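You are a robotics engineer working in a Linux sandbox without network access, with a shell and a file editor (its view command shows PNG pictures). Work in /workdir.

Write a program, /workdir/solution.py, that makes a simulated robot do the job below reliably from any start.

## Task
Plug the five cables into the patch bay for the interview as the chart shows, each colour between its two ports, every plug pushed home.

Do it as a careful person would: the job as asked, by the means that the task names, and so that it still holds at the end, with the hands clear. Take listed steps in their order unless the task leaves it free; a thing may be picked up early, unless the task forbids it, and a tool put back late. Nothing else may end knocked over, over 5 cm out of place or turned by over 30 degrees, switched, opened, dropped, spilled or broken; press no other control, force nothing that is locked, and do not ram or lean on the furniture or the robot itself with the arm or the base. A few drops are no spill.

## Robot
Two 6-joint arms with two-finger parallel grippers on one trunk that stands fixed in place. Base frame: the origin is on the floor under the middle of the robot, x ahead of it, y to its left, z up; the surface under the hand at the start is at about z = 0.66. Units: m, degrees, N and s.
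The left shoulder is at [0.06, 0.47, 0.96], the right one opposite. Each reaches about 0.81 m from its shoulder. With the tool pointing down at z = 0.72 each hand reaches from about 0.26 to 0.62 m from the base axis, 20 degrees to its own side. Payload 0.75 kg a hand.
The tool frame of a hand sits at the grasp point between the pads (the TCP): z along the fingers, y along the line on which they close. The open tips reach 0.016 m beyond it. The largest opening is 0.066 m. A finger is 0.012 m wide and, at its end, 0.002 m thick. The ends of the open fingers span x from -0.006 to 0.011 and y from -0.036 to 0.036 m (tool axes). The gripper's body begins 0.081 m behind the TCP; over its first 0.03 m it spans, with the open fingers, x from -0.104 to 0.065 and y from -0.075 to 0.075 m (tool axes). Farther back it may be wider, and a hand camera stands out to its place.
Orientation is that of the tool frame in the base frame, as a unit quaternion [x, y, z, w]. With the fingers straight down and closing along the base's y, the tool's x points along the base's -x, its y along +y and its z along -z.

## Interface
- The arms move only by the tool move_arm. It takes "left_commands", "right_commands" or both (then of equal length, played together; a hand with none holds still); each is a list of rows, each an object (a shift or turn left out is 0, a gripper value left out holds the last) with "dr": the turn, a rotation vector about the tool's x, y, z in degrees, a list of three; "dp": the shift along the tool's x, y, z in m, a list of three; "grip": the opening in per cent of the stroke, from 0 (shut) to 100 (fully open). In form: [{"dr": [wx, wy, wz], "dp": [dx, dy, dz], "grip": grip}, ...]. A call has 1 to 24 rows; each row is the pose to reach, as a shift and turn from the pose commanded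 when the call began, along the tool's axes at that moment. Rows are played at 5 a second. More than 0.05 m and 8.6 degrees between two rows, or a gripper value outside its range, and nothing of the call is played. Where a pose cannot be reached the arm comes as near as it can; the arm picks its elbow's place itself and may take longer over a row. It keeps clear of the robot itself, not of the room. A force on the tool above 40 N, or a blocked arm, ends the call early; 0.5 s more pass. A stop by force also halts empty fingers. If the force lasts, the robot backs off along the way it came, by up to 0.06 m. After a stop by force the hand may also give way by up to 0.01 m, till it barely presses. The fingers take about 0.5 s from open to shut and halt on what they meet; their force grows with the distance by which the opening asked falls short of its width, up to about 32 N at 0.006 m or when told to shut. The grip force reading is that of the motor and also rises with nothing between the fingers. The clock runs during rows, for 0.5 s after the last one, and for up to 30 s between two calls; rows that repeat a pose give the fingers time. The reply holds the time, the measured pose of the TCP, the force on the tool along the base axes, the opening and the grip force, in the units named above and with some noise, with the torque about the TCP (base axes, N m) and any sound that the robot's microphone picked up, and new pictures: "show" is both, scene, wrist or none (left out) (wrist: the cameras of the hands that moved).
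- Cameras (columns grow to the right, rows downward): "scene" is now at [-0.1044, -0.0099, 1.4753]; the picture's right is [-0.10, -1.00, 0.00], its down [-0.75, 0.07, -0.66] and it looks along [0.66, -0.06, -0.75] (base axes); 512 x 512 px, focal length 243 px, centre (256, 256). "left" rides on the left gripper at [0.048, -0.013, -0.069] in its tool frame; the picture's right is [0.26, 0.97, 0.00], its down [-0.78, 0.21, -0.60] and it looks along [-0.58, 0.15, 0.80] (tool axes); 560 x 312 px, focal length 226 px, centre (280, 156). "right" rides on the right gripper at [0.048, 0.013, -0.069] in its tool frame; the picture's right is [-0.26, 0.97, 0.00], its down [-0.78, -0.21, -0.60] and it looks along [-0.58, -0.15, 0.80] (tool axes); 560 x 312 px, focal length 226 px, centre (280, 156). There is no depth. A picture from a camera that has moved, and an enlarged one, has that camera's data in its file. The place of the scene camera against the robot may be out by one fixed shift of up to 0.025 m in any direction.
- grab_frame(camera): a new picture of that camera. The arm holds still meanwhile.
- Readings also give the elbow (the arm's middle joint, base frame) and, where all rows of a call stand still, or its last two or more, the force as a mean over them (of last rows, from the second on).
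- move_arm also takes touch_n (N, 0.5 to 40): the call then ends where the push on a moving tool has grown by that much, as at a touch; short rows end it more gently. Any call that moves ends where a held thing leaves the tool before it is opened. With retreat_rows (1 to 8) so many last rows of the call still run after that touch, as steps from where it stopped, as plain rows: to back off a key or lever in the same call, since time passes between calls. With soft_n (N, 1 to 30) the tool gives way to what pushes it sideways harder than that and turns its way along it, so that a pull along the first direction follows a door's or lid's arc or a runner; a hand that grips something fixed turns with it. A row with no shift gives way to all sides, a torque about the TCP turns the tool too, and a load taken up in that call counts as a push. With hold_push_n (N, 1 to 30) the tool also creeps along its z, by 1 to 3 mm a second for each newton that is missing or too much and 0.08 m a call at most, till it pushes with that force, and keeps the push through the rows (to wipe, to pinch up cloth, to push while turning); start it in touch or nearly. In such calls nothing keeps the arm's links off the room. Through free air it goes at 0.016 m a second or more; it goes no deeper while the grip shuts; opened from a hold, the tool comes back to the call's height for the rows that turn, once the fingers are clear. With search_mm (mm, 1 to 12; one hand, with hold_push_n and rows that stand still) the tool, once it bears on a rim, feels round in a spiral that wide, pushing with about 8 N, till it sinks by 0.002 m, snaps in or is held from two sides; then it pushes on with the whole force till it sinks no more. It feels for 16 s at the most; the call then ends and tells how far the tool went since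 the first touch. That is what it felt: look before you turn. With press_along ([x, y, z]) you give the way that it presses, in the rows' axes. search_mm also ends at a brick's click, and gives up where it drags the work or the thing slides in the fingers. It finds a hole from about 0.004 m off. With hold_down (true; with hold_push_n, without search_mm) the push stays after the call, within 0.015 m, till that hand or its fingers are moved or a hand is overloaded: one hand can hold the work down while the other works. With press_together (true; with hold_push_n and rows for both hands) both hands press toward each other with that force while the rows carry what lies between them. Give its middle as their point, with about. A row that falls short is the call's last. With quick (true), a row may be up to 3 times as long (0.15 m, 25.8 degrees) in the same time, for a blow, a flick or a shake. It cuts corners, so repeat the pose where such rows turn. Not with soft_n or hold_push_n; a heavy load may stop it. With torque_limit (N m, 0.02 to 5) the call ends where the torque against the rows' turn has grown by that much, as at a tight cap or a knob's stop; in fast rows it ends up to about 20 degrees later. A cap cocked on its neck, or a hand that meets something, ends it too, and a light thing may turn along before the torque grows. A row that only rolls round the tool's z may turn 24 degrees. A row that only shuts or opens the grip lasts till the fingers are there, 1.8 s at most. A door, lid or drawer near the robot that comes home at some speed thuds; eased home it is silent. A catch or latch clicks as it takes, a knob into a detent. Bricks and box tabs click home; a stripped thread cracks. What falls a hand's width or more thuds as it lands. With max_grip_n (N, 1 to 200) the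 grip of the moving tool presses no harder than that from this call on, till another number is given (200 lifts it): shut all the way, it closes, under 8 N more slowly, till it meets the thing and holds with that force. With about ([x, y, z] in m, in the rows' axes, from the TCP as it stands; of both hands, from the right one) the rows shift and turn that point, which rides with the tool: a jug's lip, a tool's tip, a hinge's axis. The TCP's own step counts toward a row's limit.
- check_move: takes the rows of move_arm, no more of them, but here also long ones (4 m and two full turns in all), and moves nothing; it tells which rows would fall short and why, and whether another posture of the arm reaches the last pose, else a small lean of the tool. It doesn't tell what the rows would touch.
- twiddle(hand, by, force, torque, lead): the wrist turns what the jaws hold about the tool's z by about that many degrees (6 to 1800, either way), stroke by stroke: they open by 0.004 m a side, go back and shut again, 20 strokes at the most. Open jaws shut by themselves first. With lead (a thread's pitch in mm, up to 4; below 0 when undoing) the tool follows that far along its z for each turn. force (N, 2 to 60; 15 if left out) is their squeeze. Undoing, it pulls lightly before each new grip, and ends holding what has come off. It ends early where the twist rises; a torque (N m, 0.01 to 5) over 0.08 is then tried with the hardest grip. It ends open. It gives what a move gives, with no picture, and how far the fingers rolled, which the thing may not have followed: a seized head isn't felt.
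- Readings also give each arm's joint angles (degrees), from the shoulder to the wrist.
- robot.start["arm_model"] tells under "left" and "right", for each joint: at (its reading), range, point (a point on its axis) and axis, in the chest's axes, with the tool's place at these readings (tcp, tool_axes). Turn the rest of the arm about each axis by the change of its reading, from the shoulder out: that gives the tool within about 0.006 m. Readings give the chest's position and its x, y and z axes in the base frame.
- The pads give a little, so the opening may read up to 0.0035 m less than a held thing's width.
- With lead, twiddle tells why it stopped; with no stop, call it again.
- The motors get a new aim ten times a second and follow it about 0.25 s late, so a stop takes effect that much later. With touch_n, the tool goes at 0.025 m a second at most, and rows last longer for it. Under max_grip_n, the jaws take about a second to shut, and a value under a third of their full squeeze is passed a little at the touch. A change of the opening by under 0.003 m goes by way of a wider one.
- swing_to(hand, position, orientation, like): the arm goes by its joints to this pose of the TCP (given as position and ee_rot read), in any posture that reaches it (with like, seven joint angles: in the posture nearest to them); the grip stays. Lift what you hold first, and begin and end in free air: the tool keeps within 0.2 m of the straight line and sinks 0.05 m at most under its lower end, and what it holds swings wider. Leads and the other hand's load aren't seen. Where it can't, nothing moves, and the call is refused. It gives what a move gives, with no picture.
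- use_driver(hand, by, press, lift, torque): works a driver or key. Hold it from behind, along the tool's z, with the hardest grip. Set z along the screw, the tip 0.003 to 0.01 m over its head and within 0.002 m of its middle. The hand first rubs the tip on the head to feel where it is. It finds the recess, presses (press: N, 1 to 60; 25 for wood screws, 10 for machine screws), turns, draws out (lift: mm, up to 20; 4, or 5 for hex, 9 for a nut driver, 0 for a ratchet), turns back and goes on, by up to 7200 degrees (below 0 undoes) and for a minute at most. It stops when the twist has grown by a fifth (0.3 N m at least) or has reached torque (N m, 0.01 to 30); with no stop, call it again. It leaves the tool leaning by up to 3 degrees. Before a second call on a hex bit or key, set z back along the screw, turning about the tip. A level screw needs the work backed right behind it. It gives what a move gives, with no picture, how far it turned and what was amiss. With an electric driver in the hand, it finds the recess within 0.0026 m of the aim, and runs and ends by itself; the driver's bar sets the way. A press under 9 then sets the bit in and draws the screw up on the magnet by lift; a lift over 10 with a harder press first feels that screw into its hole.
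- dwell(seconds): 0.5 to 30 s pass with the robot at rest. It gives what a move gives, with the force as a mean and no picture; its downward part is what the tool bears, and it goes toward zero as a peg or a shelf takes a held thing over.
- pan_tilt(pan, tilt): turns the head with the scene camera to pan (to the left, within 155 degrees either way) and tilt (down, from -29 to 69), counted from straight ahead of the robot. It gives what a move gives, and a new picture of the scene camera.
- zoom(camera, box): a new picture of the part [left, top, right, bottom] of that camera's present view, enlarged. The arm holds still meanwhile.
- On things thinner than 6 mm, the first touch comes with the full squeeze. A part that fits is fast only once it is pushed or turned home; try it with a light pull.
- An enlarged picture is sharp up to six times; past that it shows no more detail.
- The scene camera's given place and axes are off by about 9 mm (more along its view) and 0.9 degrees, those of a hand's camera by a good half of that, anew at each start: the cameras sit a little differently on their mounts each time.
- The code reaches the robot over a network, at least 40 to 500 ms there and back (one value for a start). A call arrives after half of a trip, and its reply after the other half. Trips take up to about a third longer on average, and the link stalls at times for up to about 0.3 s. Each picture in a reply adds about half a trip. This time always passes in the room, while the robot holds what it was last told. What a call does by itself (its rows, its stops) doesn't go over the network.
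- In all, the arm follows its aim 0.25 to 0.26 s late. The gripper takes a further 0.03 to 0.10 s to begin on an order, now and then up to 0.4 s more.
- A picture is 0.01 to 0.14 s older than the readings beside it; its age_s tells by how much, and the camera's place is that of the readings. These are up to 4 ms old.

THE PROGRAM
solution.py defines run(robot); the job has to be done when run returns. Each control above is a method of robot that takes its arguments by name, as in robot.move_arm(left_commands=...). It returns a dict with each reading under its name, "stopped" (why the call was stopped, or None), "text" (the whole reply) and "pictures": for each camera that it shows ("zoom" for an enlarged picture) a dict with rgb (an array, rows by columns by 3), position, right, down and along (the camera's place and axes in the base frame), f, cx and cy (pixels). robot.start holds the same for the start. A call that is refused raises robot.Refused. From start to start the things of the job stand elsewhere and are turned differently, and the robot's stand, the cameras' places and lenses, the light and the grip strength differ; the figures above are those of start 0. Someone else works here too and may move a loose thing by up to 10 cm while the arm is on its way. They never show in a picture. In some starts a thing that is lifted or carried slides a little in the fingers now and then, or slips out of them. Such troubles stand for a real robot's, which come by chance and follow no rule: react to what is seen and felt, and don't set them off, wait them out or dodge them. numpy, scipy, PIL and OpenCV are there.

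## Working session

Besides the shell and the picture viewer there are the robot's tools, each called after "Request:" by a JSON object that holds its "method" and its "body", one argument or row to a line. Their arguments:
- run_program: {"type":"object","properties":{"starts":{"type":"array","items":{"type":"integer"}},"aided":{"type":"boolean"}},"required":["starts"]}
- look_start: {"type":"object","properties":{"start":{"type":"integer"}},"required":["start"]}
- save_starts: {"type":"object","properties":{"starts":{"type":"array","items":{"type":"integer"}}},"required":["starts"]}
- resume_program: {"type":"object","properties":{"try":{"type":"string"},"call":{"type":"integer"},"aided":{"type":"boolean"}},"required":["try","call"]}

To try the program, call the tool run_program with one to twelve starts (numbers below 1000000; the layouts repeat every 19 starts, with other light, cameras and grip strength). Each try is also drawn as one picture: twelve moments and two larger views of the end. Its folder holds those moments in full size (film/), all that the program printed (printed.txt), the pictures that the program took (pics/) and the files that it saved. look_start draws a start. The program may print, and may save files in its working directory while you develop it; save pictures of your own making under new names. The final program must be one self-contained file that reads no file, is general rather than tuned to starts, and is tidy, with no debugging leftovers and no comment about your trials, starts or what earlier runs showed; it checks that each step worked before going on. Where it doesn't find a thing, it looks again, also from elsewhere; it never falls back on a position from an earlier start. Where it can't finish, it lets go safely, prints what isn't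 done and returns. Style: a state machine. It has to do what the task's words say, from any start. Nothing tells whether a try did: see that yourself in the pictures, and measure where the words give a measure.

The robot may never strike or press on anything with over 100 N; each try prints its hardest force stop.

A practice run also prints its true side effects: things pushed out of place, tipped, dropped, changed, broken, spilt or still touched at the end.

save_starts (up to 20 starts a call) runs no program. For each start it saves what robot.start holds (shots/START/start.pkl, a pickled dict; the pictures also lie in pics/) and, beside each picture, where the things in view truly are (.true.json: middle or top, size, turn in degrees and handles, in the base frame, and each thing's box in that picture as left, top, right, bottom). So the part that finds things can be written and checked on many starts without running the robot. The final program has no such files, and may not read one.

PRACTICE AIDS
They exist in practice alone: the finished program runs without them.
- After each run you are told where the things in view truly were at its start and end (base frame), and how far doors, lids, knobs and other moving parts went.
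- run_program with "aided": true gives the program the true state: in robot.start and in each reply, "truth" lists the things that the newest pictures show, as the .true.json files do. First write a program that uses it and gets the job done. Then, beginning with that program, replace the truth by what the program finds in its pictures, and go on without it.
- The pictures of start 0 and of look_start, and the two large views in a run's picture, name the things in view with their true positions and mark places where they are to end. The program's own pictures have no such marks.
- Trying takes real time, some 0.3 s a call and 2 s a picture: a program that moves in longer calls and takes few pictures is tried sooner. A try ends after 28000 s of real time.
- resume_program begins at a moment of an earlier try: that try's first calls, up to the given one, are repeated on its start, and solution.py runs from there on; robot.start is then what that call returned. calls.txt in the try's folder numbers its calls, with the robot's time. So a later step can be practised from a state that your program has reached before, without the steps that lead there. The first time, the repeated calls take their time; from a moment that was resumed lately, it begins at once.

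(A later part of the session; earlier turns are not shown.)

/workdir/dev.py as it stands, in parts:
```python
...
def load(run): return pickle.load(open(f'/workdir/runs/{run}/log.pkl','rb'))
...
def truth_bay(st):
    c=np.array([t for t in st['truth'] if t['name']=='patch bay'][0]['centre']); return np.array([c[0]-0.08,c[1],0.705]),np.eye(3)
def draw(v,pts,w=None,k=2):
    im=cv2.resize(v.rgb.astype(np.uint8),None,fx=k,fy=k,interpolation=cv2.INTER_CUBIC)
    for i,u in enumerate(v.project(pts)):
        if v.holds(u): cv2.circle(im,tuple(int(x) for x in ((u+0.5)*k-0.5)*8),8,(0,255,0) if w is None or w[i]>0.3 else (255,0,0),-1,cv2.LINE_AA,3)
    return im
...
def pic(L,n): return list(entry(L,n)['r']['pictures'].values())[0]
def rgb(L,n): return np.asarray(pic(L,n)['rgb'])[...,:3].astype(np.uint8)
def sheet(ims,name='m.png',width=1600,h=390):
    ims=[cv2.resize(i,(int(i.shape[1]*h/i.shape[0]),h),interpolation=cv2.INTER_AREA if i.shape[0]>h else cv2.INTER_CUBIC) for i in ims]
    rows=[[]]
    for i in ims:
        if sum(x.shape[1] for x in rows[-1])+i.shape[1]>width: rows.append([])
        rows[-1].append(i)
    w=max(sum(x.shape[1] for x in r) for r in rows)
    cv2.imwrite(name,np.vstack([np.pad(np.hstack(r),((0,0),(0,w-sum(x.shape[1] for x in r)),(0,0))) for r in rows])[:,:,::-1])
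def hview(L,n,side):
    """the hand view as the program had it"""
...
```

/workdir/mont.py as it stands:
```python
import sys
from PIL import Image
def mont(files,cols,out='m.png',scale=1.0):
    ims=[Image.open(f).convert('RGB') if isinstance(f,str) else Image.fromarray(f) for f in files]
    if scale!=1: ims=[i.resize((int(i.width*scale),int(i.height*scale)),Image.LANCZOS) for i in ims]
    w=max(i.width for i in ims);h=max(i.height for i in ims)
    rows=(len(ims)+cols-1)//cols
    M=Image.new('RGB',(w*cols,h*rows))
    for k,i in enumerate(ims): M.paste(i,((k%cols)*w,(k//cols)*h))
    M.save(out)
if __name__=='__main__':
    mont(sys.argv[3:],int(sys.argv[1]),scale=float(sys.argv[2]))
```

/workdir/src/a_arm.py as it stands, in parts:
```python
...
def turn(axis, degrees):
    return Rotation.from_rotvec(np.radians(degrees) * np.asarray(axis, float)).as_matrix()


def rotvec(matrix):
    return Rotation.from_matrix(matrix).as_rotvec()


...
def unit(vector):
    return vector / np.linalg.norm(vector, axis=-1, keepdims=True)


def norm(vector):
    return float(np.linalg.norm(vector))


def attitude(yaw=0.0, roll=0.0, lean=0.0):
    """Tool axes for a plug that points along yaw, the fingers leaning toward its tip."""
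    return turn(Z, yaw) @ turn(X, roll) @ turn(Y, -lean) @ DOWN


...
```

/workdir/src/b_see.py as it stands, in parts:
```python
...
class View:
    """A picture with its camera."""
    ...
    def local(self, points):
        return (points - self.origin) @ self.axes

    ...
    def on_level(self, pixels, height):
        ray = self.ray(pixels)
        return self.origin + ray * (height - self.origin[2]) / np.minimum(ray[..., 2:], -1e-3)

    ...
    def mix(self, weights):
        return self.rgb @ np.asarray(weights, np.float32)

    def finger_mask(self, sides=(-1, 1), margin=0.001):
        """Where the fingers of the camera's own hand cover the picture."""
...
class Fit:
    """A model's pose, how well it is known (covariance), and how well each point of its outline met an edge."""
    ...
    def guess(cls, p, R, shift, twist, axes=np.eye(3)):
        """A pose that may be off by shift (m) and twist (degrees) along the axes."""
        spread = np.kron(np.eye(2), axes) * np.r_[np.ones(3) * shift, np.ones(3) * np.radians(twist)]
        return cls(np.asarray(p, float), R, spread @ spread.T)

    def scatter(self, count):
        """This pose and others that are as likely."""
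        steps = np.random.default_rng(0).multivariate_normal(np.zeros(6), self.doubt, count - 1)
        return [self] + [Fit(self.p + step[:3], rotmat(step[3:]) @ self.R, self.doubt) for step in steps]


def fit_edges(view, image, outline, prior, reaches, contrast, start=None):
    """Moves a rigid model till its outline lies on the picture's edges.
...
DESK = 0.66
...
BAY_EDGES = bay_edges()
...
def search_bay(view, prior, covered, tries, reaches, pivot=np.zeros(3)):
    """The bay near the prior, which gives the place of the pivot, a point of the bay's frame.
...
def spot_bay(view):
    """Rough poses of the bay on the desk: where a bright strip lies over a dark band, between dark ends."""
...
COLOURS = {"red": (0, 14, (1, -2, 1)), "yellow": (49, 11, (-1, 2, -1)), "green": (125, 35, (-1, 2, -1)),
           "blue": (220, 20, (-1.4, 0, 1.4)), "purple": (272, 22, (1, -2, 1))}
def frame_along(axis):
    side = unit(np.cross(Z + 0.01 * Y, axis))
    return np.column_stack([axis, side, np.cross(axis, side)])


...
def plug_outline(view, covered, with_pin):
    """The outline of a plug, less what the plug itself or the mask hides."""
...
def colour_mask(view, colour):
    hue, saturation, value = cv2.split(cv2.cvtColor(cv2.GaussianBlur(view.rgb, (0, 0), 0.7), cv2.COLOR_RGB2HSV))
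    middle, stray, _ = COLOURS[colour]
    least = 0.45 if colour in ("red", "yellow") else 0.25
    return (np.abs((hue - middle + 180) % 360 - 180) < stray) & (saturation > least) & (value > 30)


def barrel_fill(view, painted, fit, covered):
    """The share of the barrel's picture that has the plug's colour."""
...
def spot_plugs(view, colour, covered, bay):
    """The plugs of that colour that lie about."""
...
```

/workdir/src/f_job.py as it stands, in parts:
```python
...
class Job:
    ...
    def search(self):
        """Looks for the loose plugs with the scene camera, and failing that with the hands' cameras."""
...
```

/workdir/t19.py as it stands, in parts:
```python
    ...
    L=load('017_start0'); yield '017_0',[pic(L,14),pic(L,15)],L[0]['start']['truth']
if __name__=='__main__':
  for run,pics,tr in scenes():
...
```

```bash
cd /workdir && for s in 0 3 4 9; do echo "-- $s"; grep -h -E '^[0-9]+ #[0-9]+ [lr] bay' runs/017_start$s/printed.txt | cut -c1-120; grep -h -m2 'scene bay' runs/017_start$s/printed.txt;  grep -h ' room ' runs/017_start$s/printed.txt; done
```

```text
-- 0
11 #10 r bay [3.0 -14.2 -1.5] [2.1 1.3 -1.2] 432.8 0.9016 60.44
45 #34 l bay [2.5 -5.1 7.1] [0.9 -1.9 -2.1] 357.1 0.8625 53.23
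137 #100 r bay [-1.3 1.1 1.5] [2.0 1.5 -1.3] 362.3 0.8386 55.46
226 #164 r bay [-3.6 4.2 -5.1] [2.0 2.1 -0.6] 554.4 0.8503 135.4
319 #230 r bay [-2.5 2.7 -1.9] [2.0 1.7 -0.9] 459.9 0.8068 76.43
414 #299 r bay [-2.9 2.8 -3.6] [2.0 1.7 -0.8] 491.6 0.7942 79.53
501 #363 r bay [-2.5 2.2 -1.0] [2.0 1.6 -1.1] 395.6 0.7493 75.61
569 #413 r bay [3.8 -15.6 -0.7] [-0.5 0.9 -2.8] 372.3 0.73 77.44
635 #461 r bay [-2.6 4.3 -6.2] [2.1 1.9 -0.4] 404.2 0.718 62.76
712 #514 r bay [9.3 -15.7 0.9] [-0.4 -0.0 -2.9] 276 0.6478 49.37
800 #582 r bay [-1.3 4.5 -6.3] [2.1 1.5 -0.3] 305.1 0.6576 67.38
7 #8 - scene bay [0.479 -0.095 0.709] [-0.029 0.225 -0.345] 0.9174 118.2
14 #16 - scene bay [0.483 -0.112 0.705] [-0.057 0.022 -0.387] 0.9063 105.7
14 #12 - room [0.483 -0.112 0.705] 0.6824
-- 3
9 #10 r bay [1.7 32.6 -16.2] [-3.6 -0.1 4.3] 280.9 0.751 52.02
37 #33 l bay [4.4 11.7 -10.4] [4.5 -1.1 -0.7] 350.8 0.7936 59.97
152 #126 r bay [-9.8 1.7 -8.0] [-3.5 -0.3 4.2] 266.5 0.673 32.15
228 #188 l bay [-1.0 -24.1 2.5] [-0.9 -1.7 -4.0] 325.9 0.8068 58.82
320 #260 r bay [-0.8 1.3 -1.7] [-3.4 -0.6 4.2] 360.6 0.6532 69.67
433 #346 r bay [-7.8 -0.0 -7.8] [-3.5 -0.4 4.3] 275.8 0.6197 73.6
517 #417 r bay [-16.4 37.3 -13.1] [-3.6 0.0 4.5] 175.2 0.6104 2.046
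519 #419 r bay [-17.8 -3.3 -11.5] [-2.9 0.2 5.1] 151.2 0.6937 42.74
524 #425 r bay [-13.2 1.9 -10.9] [-3.9 -0.3 3.9] 195 0.5636 3.886
526 #427 r bay [-17.2 -2.8 -12.1] [-3.2 0.2 4.8] 156.5 0.6773 44.11
624 #510 l bay [3.4 12.7 -14.2] [4.6 -0.9 -0.4] 284.1 0.7359 55.52
672 #549 l bay [2.8 11.8 -15.7] [4.7 -0.4 -4.0] 284.2 0.7269 44.48
720 #591 r bay [7.9 -1.8 5.5] [-3.1 -2.3 0.5] 262.2 0.5287 61.88
860 #695 r bay [3.1 -0.9 1.7] [-3.4 -0.7 0.4] 326.7 0.5446 41.26
940 #762 r bay [-2.8 1.5 -3.1] [-3.5 -0.4 0.7] 275.6 0.5446 72.95
6 #8 - scene bay [0.480 -0.138 0.717] [-1.6 -0.3 -0.9] 0.8676 92.88
12 #16 - scene bay [0.494 -0.106 0.714] [0.925 -0.167 -0.180] 0.9048 93.63
12 #12 - room [0.497 -0.107 0.710] 0.7092
-- 4
12 #10 r bay [11.0 -3.9 -1.2] [-0.807 0.815 0.037] 238.6 0.7722 20.23
50 #33 l bay [4.9 31.6 -13.9] [0.5 3.4 5.2] 474.8 0.7621 74.24
525 #294 r bay [-5.8 4.7 -3.9] [-0.757 0.279 0.102] 141.4 0.6898 4.29
527 #296 r bay [-5.9 4.0 -4.8] [-1.1 0.8 -0.2] 226.3 0.7323 54.45
812 #452 r bay [-9.5 51.2 0.1] [0.9 1.2 1.1] 133.1 0.7353 25.15
889 #502 r bay [-8.6 51.3 0.0] [0.372 0.592 0.486] 140.3 0.6982 22.07
1005 #569 r bay [-3.4 15.0 -1.3] [1.0 -0.3 0.9] 311.5 0.6331 25.18
7 #8 - scene bay [0.481 -0.109 0.708] [-4.0 0.5 -3.5] 0.6841 38.71
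16 #16 - scene bay [0.497 -0.118 0.714] [0.7 -0.2 -2.9] 0.7037 51.17
16 #12 - room [0.501 -0.119 0.710] 0.7405
-- 9
10 #10 r bay [-1.4 -45.4 13.1] [2.2 1.8 -4.4] 409.8 0.8083 73.78
37 #33 l bay [5.1 16.9 -3.3] [-5.4 3.3 9.1] 450.3 0.8642 78.61
119 #98 r bay [7.2 -4.7 2.7] [2.1 1.6 -4.5] 333.3 0.7374 62.63
156 #126 l bay [-0.6 15.1 -7.2] [-5.4 3.6 8.7] 472.1 0.8415 73.79
239 #191 r bay [-2.1 -3.5 -1.7] [2.2 2.1 -4.2] 429.9 0.7373 81.49
243 #196 r bay [-1.7 -3.9 -1.5] [2.2 2.2 -4.2] 425.1 0.7367 76.13
304 #243 l bay [-6.6 15.1 -11.1] [-5.5 4.6 8.5] 475.4 0.7406 73.99
387 #309 r bay [1.1 -4.0 -0.1] [2.2 2.1 -4.3] 368 0.6828 69.87
391 #314 r bay [1.3 -4.4 -0.2] [2.2 2.0 -4.3] 363.7 0.6786 70.8
449 #361 r bay [0.8 7.1 2.6] [3.7 2.3 -3.4] 316.4 0.6511 69.08
531 #433 l bay [13.1 28.1 -2.0] [-4.1 2.9 10.2] 284.7 0.6203 67.97
593 #480 r bay [5.8 4.6 6.7] [3.5 2.2 -3.7] 231 0.6062 25.05
675 #549 r bay [-12.2 8.4 -11.6] [4.0 3.5 -2.4] 238.5 0.5571 62.3
739 #593 l bay [20.4 28.3 2.0] [-4.2 2.7 9.4] 277.4 0.6606 63.12
6 #8 - scene bay [0.448 -0.023 0.696] [1.1 -1.0 0.6] 0.9178 122.7
12 #16 - scene bay [0.443 -0.065 0.707] [-0.323 0.162 0.349] 0.9054 90.88
12 #12 - room [0.442 -0.065 0.708] 0.6437
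```

```bash
cd /workdir && cat > t21.py <<'E'
from dev import *
import dev
dev.trace=lambda *a,**k:None
ims=[]
for s in (4,3):
    L=load('017_start%d'%s)
    v0=View(pic(L,7)); v=View(pic(L,8))
    p,R=spot_bay(v0); print(p,np.degrees(rotvec(R)))
    bay=search_bay(v,Fit.guess(p,R,(0.008,0.015,0.001),(1,1,2)),v.finger_mask(),20,(8,6,4,3,2,1.5))
    print(bay.p,np.degrees(rotvec(bay.R)),bay.met.mean(),np.sqrt(np.diag(bay.doubt))*[1000,1000,1000,57,57,57], truth_bay(L[0]['start'])[0])
    ims.append(draw(v,BAY_EDGES[0]@bay.R.T+bay.p,bay.met,3)[450:1100])
cv2.imwrite('m.png',np.vstack(ims)[:,:,::-1])
E
python t21.py
```

```text
[ 0.488 -0.108  0.705] [0. 0. 0.]
[ 0.4812 -0.1094  0.7079] [-3.9972  0.5296 -3.5133] 0.6841130704165999 [0.5412 0.1732 0.6841 0.2564 0.2276 0.2069] [ 0.485 -0.11   0.705]
[ 0.492 -0.14   0.705] [0. 0. 0.]
[ 0.4805 -0.1379  0.7166] [-1.56   -0.3058 -0.9378] 0.8676003844725741 [0.3875 0.1005 0.4699 0.1601 0.1701 0.1343] [ 0.485 -0.11   0.705]
```

View /workdir/m.png

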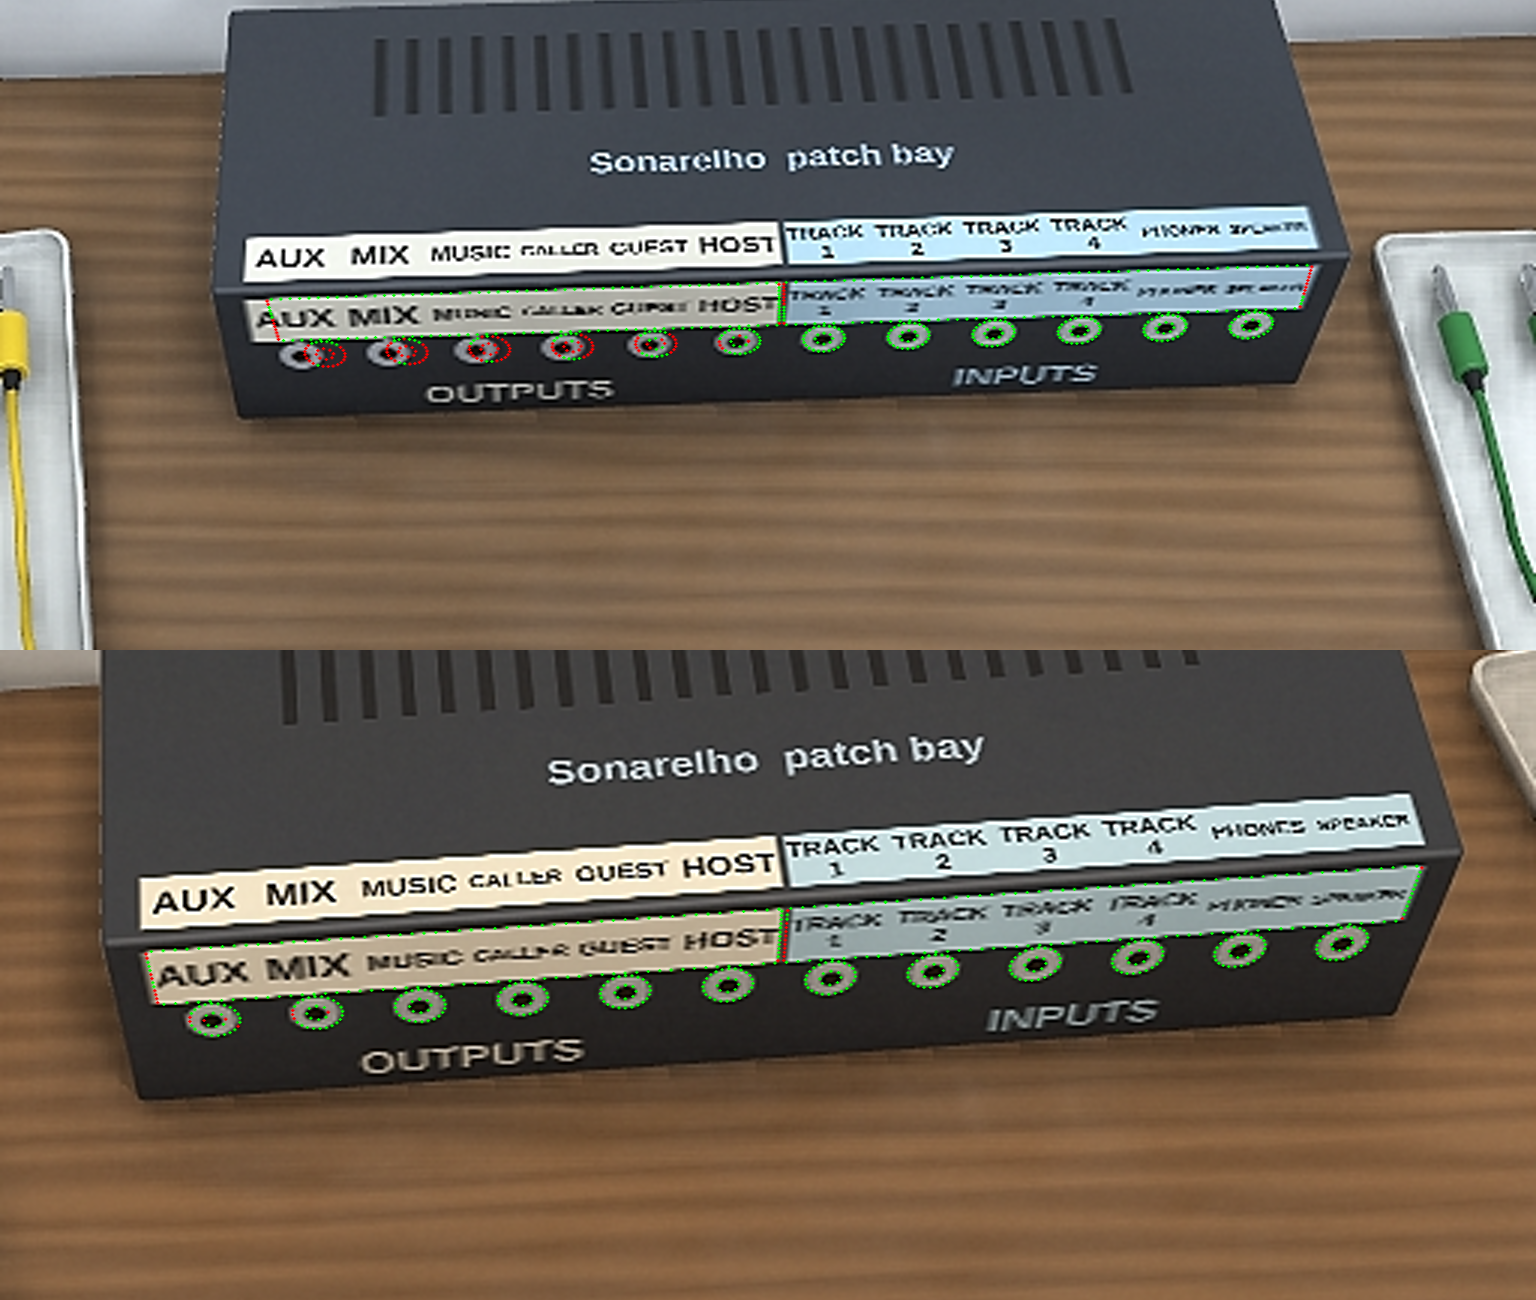

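```bash
cd /workdir && cat > t22.py <<'E'
from dev import *
import dev,time
dev.trace=lambda *a,**k:None
def cases():
    for run in ('011_start1','011_start3','011_start7','011_start9','011_start14','011_start18','012_start4','012_start12'):
        L=load(run); print(run,[e.get('tag') for e in L if 'pic' in e][:14]); break
    for run in ('015_start0','016_start9','017_start0','017_start3','017_start4','017_start9'):
        L=load(run); yield run,L
for run,L in cases():
    tb=truth_bay(L[0]['start'])[0]
    v0=View(pic(L,7)); v=View(pic(L,8))
    p,R=spot_bay(v0); t=time.time()
    bay=search_bay(v,Fit.guess(p,R,(0.02,0.012,0.008),(1,1,2),frame_along(unit(p-v.origin))),v.finger_mask(),20,(8,6,4,3,2,1.5))
    print(run,((bay.p-tb)*1000).round(),np.degrees(rotvec(bay.R)).round(1),round(bay.met.mean(),2),round(bay.margin),'%.1fs'%(time.time()-t))
    sh=tb-bay.p
    tr=L[0]['start']['truth']; rays=[];pts=[]
    for n in (14,15):
        try: vv=View(pic(L,n),sh)
        except Exception: continue
        for c in COLOURS:
            T=[np.array(t['centre'])-0.01*turn(Z,(t['yaw']+180)%180-90)@X for t in tr if t['name']==c+' jack plug']
            for f in spot_plugs(vv,c,vv.finger_mask(),Fit(tb,np.eye(3),None)):
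                if T:
                    t=min(T,key=lambda t:norm(t-f.p)); rays.append(f.p-t); pts.append(t)
    if pts:
        e=np.array(rays)*1000; l=np.array(pts)[:,1]>0
        print('   plugs left',e[l].mean(0).round(),'right',e[~l].mean(0).round())
    vv=View(pic(L,12),sh)
    hue, saturation, _ = cv2.split(cv2.cvtColor(vv.rgb, cv2.COLOR_RGB2HSV))
    wood = ndimage.binary_opening((hue > 15) & (hue < 38) & (saturation > 0.33), np.ones((3, 3)))
    P = vv.on_level(np.argwhere(wood)[:, ::-1], DESK); P=P[P[:,0]<0.85]
    print('   wall',[int(1000*(P[np.abs(P[:,1]-y)<0.03,0].max(initial=0)-tb[0]-0.2)) for y in np.arange(-0.6,0.61,0.06)])
E
python t22.py
```

```text
011_start1 ['cal', 'cal', 'scene', 'left', 'right', 'bay']Traceback (most recent call last):
  File "/workdir/t22.py", line 10, in <module>
    tb=truth_bay(L[0]['start'])[0]
       ~~~~~~~~~^^^^^^^^^^^^^^^
  File "/workdir/dev.py", line 9, in truth_bay
    c=np.array([t for t in st['truth'] if t['name']=='patch bay'][0]['centre']); return np.array([c[0]-0.08,c[1],0.705]),np.eye(3)
               ~~~~~~~~~~~~~~~~~~~~~~~~~~~~~~~~~~~~~~~~~~~~~~~~~~^^^
IndexError: list index out of range
```

```bash
cd /workdir && cat > t23.py <<'E'
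from dev import *
import dev,re
# data set of held-plug pictures
out=[]
for run in ('017_start0','017_start3','017_start4','017_start9'):
    L=load(run); colour=None
    for e in L:
        s=e.get('trace','')
        m=re.search(r' route (\w+) ',s)
        if m: colour=m.group(1)
        m=re.search(r'#(\d+) ([lr]) held \[(.*?)\] (\S+) \[(.*?)\] (\d) (\S+) (\S+)',s)
        if m:
            n=int(m.group(1)); side={'l':'left','r':'right'}[m.group(2)]
            v=hview(L,n,side); v.rgb=v.rgb.astype(np.uint8)
            out.append(dict(run=run,n=n,side=side,colour=colour,view=dict(v.__dict__),centre=np.array(m.group(3).split(),float)/1000,lean=float(m.group(4)),coloured=float(m.group(7)),met=float(m.group(8))))
pickle.dump(out,open('held.pkl','wb')); print(len(out))
E
python t23.py
cat > t24.py <<'E'
from dev import *
import dev
D=pickle.load(open('held.pkl','rb'))
def mk(d):
    v=View.__new__(View); v.__dict__.update(d['view']); v.rgb=v.rgb.astype(np.float32); return v
def tint(v,colour):
    return 100*v.mix(COLOURS[colour][2])/(v.rgb.max(2)+25)
if __name__=='__main__':
    sel=[d for d in D if (d['run'][-1],d['n']) in (('9',99),('9',192),('4',215),('3',389),('3',420),('4',344))]
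    ims=[]
    for d in sel:
        v=mk(d); ims.append(v.rgb.astype(np.uint8))
        for im in (v.mix(COLOURS[d['colour']][2]),tint(v,d['colour'])):
            ims.append(np.repeat(np.clip(im*1.5+30,0,255).astype(np.uint8)[...,None],3,2))
        ims.append(np.repeat((colour_mask(v,d['colour'])*255).astype(np.uint8)[...,None],3,2))
    sheet(ims,h=220,width=1600)
E
python t24.py
```

```text
197
```

View /workdir/m.png

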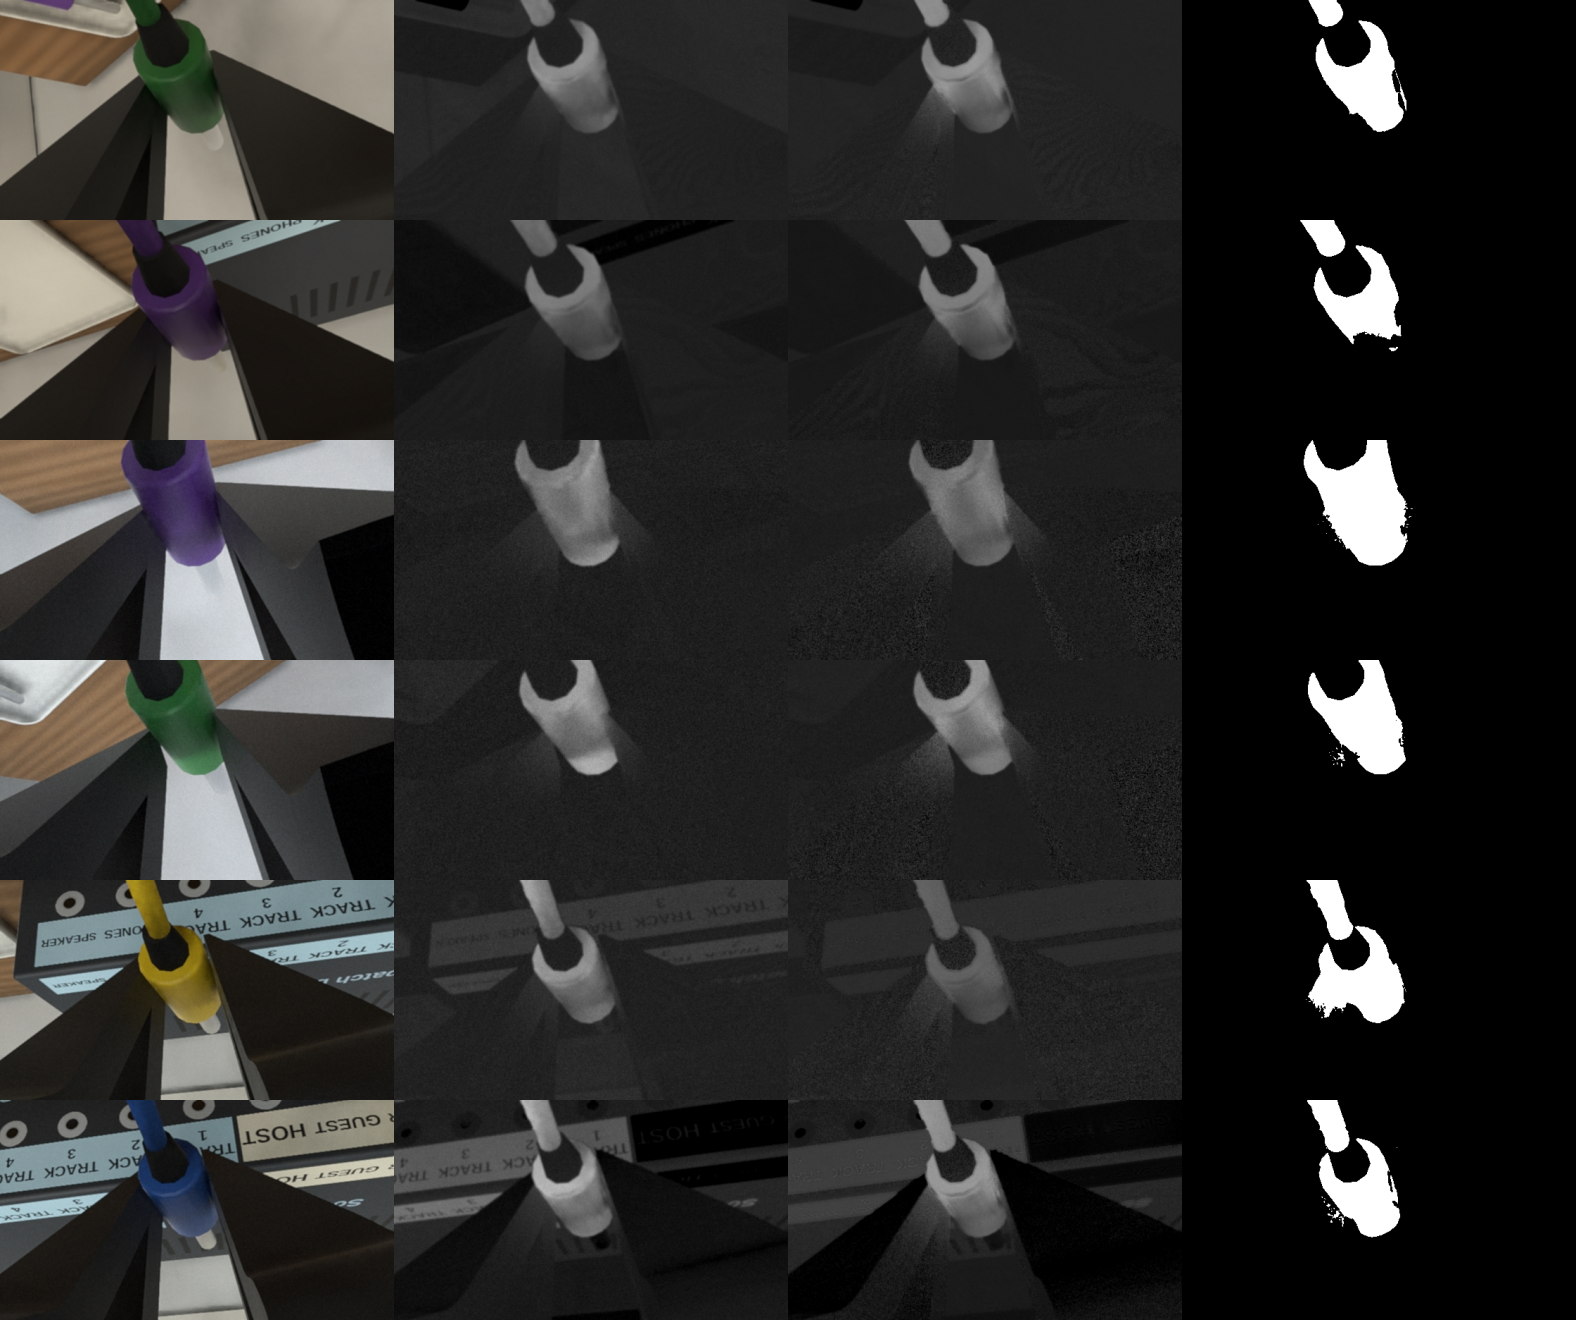

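```bash
cd /workdir && cat > t25.py <<'E'
from t24 import *
import time
def fit_plug2(view, colour, prior, covered, tries, blur, contrast):
    scale = view.f / max(view.local(prior.p)[2], 0.03)
    reaches = np.maximum(2.0, scale * np.array([4, 3, 2, 1.5, 1, 0.6]) / 1000)
    image, outline = view.mix(COLOURS[colour][2]), plug_outline(view, covered, False)
    if blur: image=cv2.GaussianBlur(image,(0,0),blur)
    fits = [fit_edges(view, image, outline, prior, reaches, contrast, start) for start in prior.scatter(tries)]
    rough = max(fits, key=lambda fit: fit.met.sum())
    reaches = np.maximum(1.5, scale * np.array([1, 0.8, 0.6, 0.4, 0.3]) / 1000)
    fine = fit_edges(view, np.sqrt(view.rgb + 5), plug_outline(view, covered, True), prior, reaches, 0.6, rough)
    fine.coloured = rough.met.sum(); fine.rough=rough
    return fine
for blur,contrast in ((0,12),(1,5),(1,3)):
    rows=[]; t=time.time()
    for d in D:
        v=mk(d); p,R,w=v.hand; by_pin=w<0.008; sign=1 if d['side']=='left' else -1
        axis=attitude(0,0,d['lean']).T@X
        centre=d['centre'] if by_pin or (d['run'][-1],d['n'])!=('9',192) else np.array([0.001,0,0.006])
        centre=centre+[0.0015,0,-0.0015]
        covered=v.finger_mask((-sign,),0.0003)
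        prior=Fit.guess(p+R@centre,frame_along(R@axis),(0.002,0.0015 if by_pin else 0.0004,0.002),(4,3,4) if by_pin else (0.8,3,0.8),R)
        f=fit_plug2(v,d['colour'],prior,covered,6,blur,contrast)
        rows.append((by_pin,f.coloured,f.met.mean(),barrel_fill(v,colour_mask(v,d['colour']),f,covered),norm(f.p-f.rough.p)*1000,norm((f.p-p)@R-d['centre'])*1000))
    r=np.array(rows)
    print(blur,contrast,'%.0fs'%(time.time()-t))
    for pin in (0,1):
        print(np.percentile(r[r[:,0]==pin][:,1:],[0,5,25,50,95,100],axis=0).T.round(2))
E
python t25.py
```

```text
0 12 7s
[[ 2.28 21.5  30.26 39.52 50.1  54.1 ]
 [ 0.14  0.47  0.67  0.79  0.92  0.95]
 [ 0.35  0.87  0.94  0.97  1.    1.  ]
 [ 0.03  0.05  0.13  0.27  1.04  2.45]
 [ 0.01  0.04  0.07  0.12  1.15 12.31]]
[[33.08 38.16 47.27 51.38 67.51 70.47]
 [ 0.59  0.62  0.78  0.82  0.88  0.88]
 [ 1.    1.    1.    1.    1.    1.  ]
 [ 0.06  0.11  0.25  0.37  1.26  1.7 ]
 [ 0.02  0.03  0.08  0.1   0.72  1.15]]
1 5 7s
[[16.78 36.73 42.87 48.09 54.29 59.02]
 [ 0.31  0.48  0.68  0.79  0.92  0.95]
 [ 0.68  0.87  0.94  0.97  1.    1.  ]
 [ 0.03  0.06  0.18  0.34  1.09  1.78]
 [ 0.01  0.04  0.07  0.12  1.7  12.21]]
[[40.71 41.89 51.2  56.89 70.58 73.15]
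 [ 0.58  0.62  0.78  0.82  0.88  0.88]
 [ 1.    1.    1.    1.    1.    1.  ]
 [ 0.09  0.11  0.28  0.48  1.59  1.76]
 [ 0.02  0.03  0.08  0.09  0.3   1.19]]
1 3 7s
[[18.41 38.   45.   48.71 54.38 61.42]
 [ 0.32  0.47  0.68  0.79  0.92  0.95]
 [ 0.68  0.87  0.94  0.97  1.    1.  ]
 [ 0.03  0.06  0.15  0.36  1.04  1.56]
 [ 0.01  0.04  0.08  0.12  1.36 12.17]]
[[41.97 42.13 52.02 58.08 70.63 73.15]
 [ 0.58  0.62  0.78  0.82  0.88  0.88]
 [ 1.    1.    1.    1.    1.    1.  ]
 [ 0.11  0.13  0.25  0.47  1.63  1.82]
 [ 0.02  0.02  0.08  0.09  0.31  1.2 ]]
```

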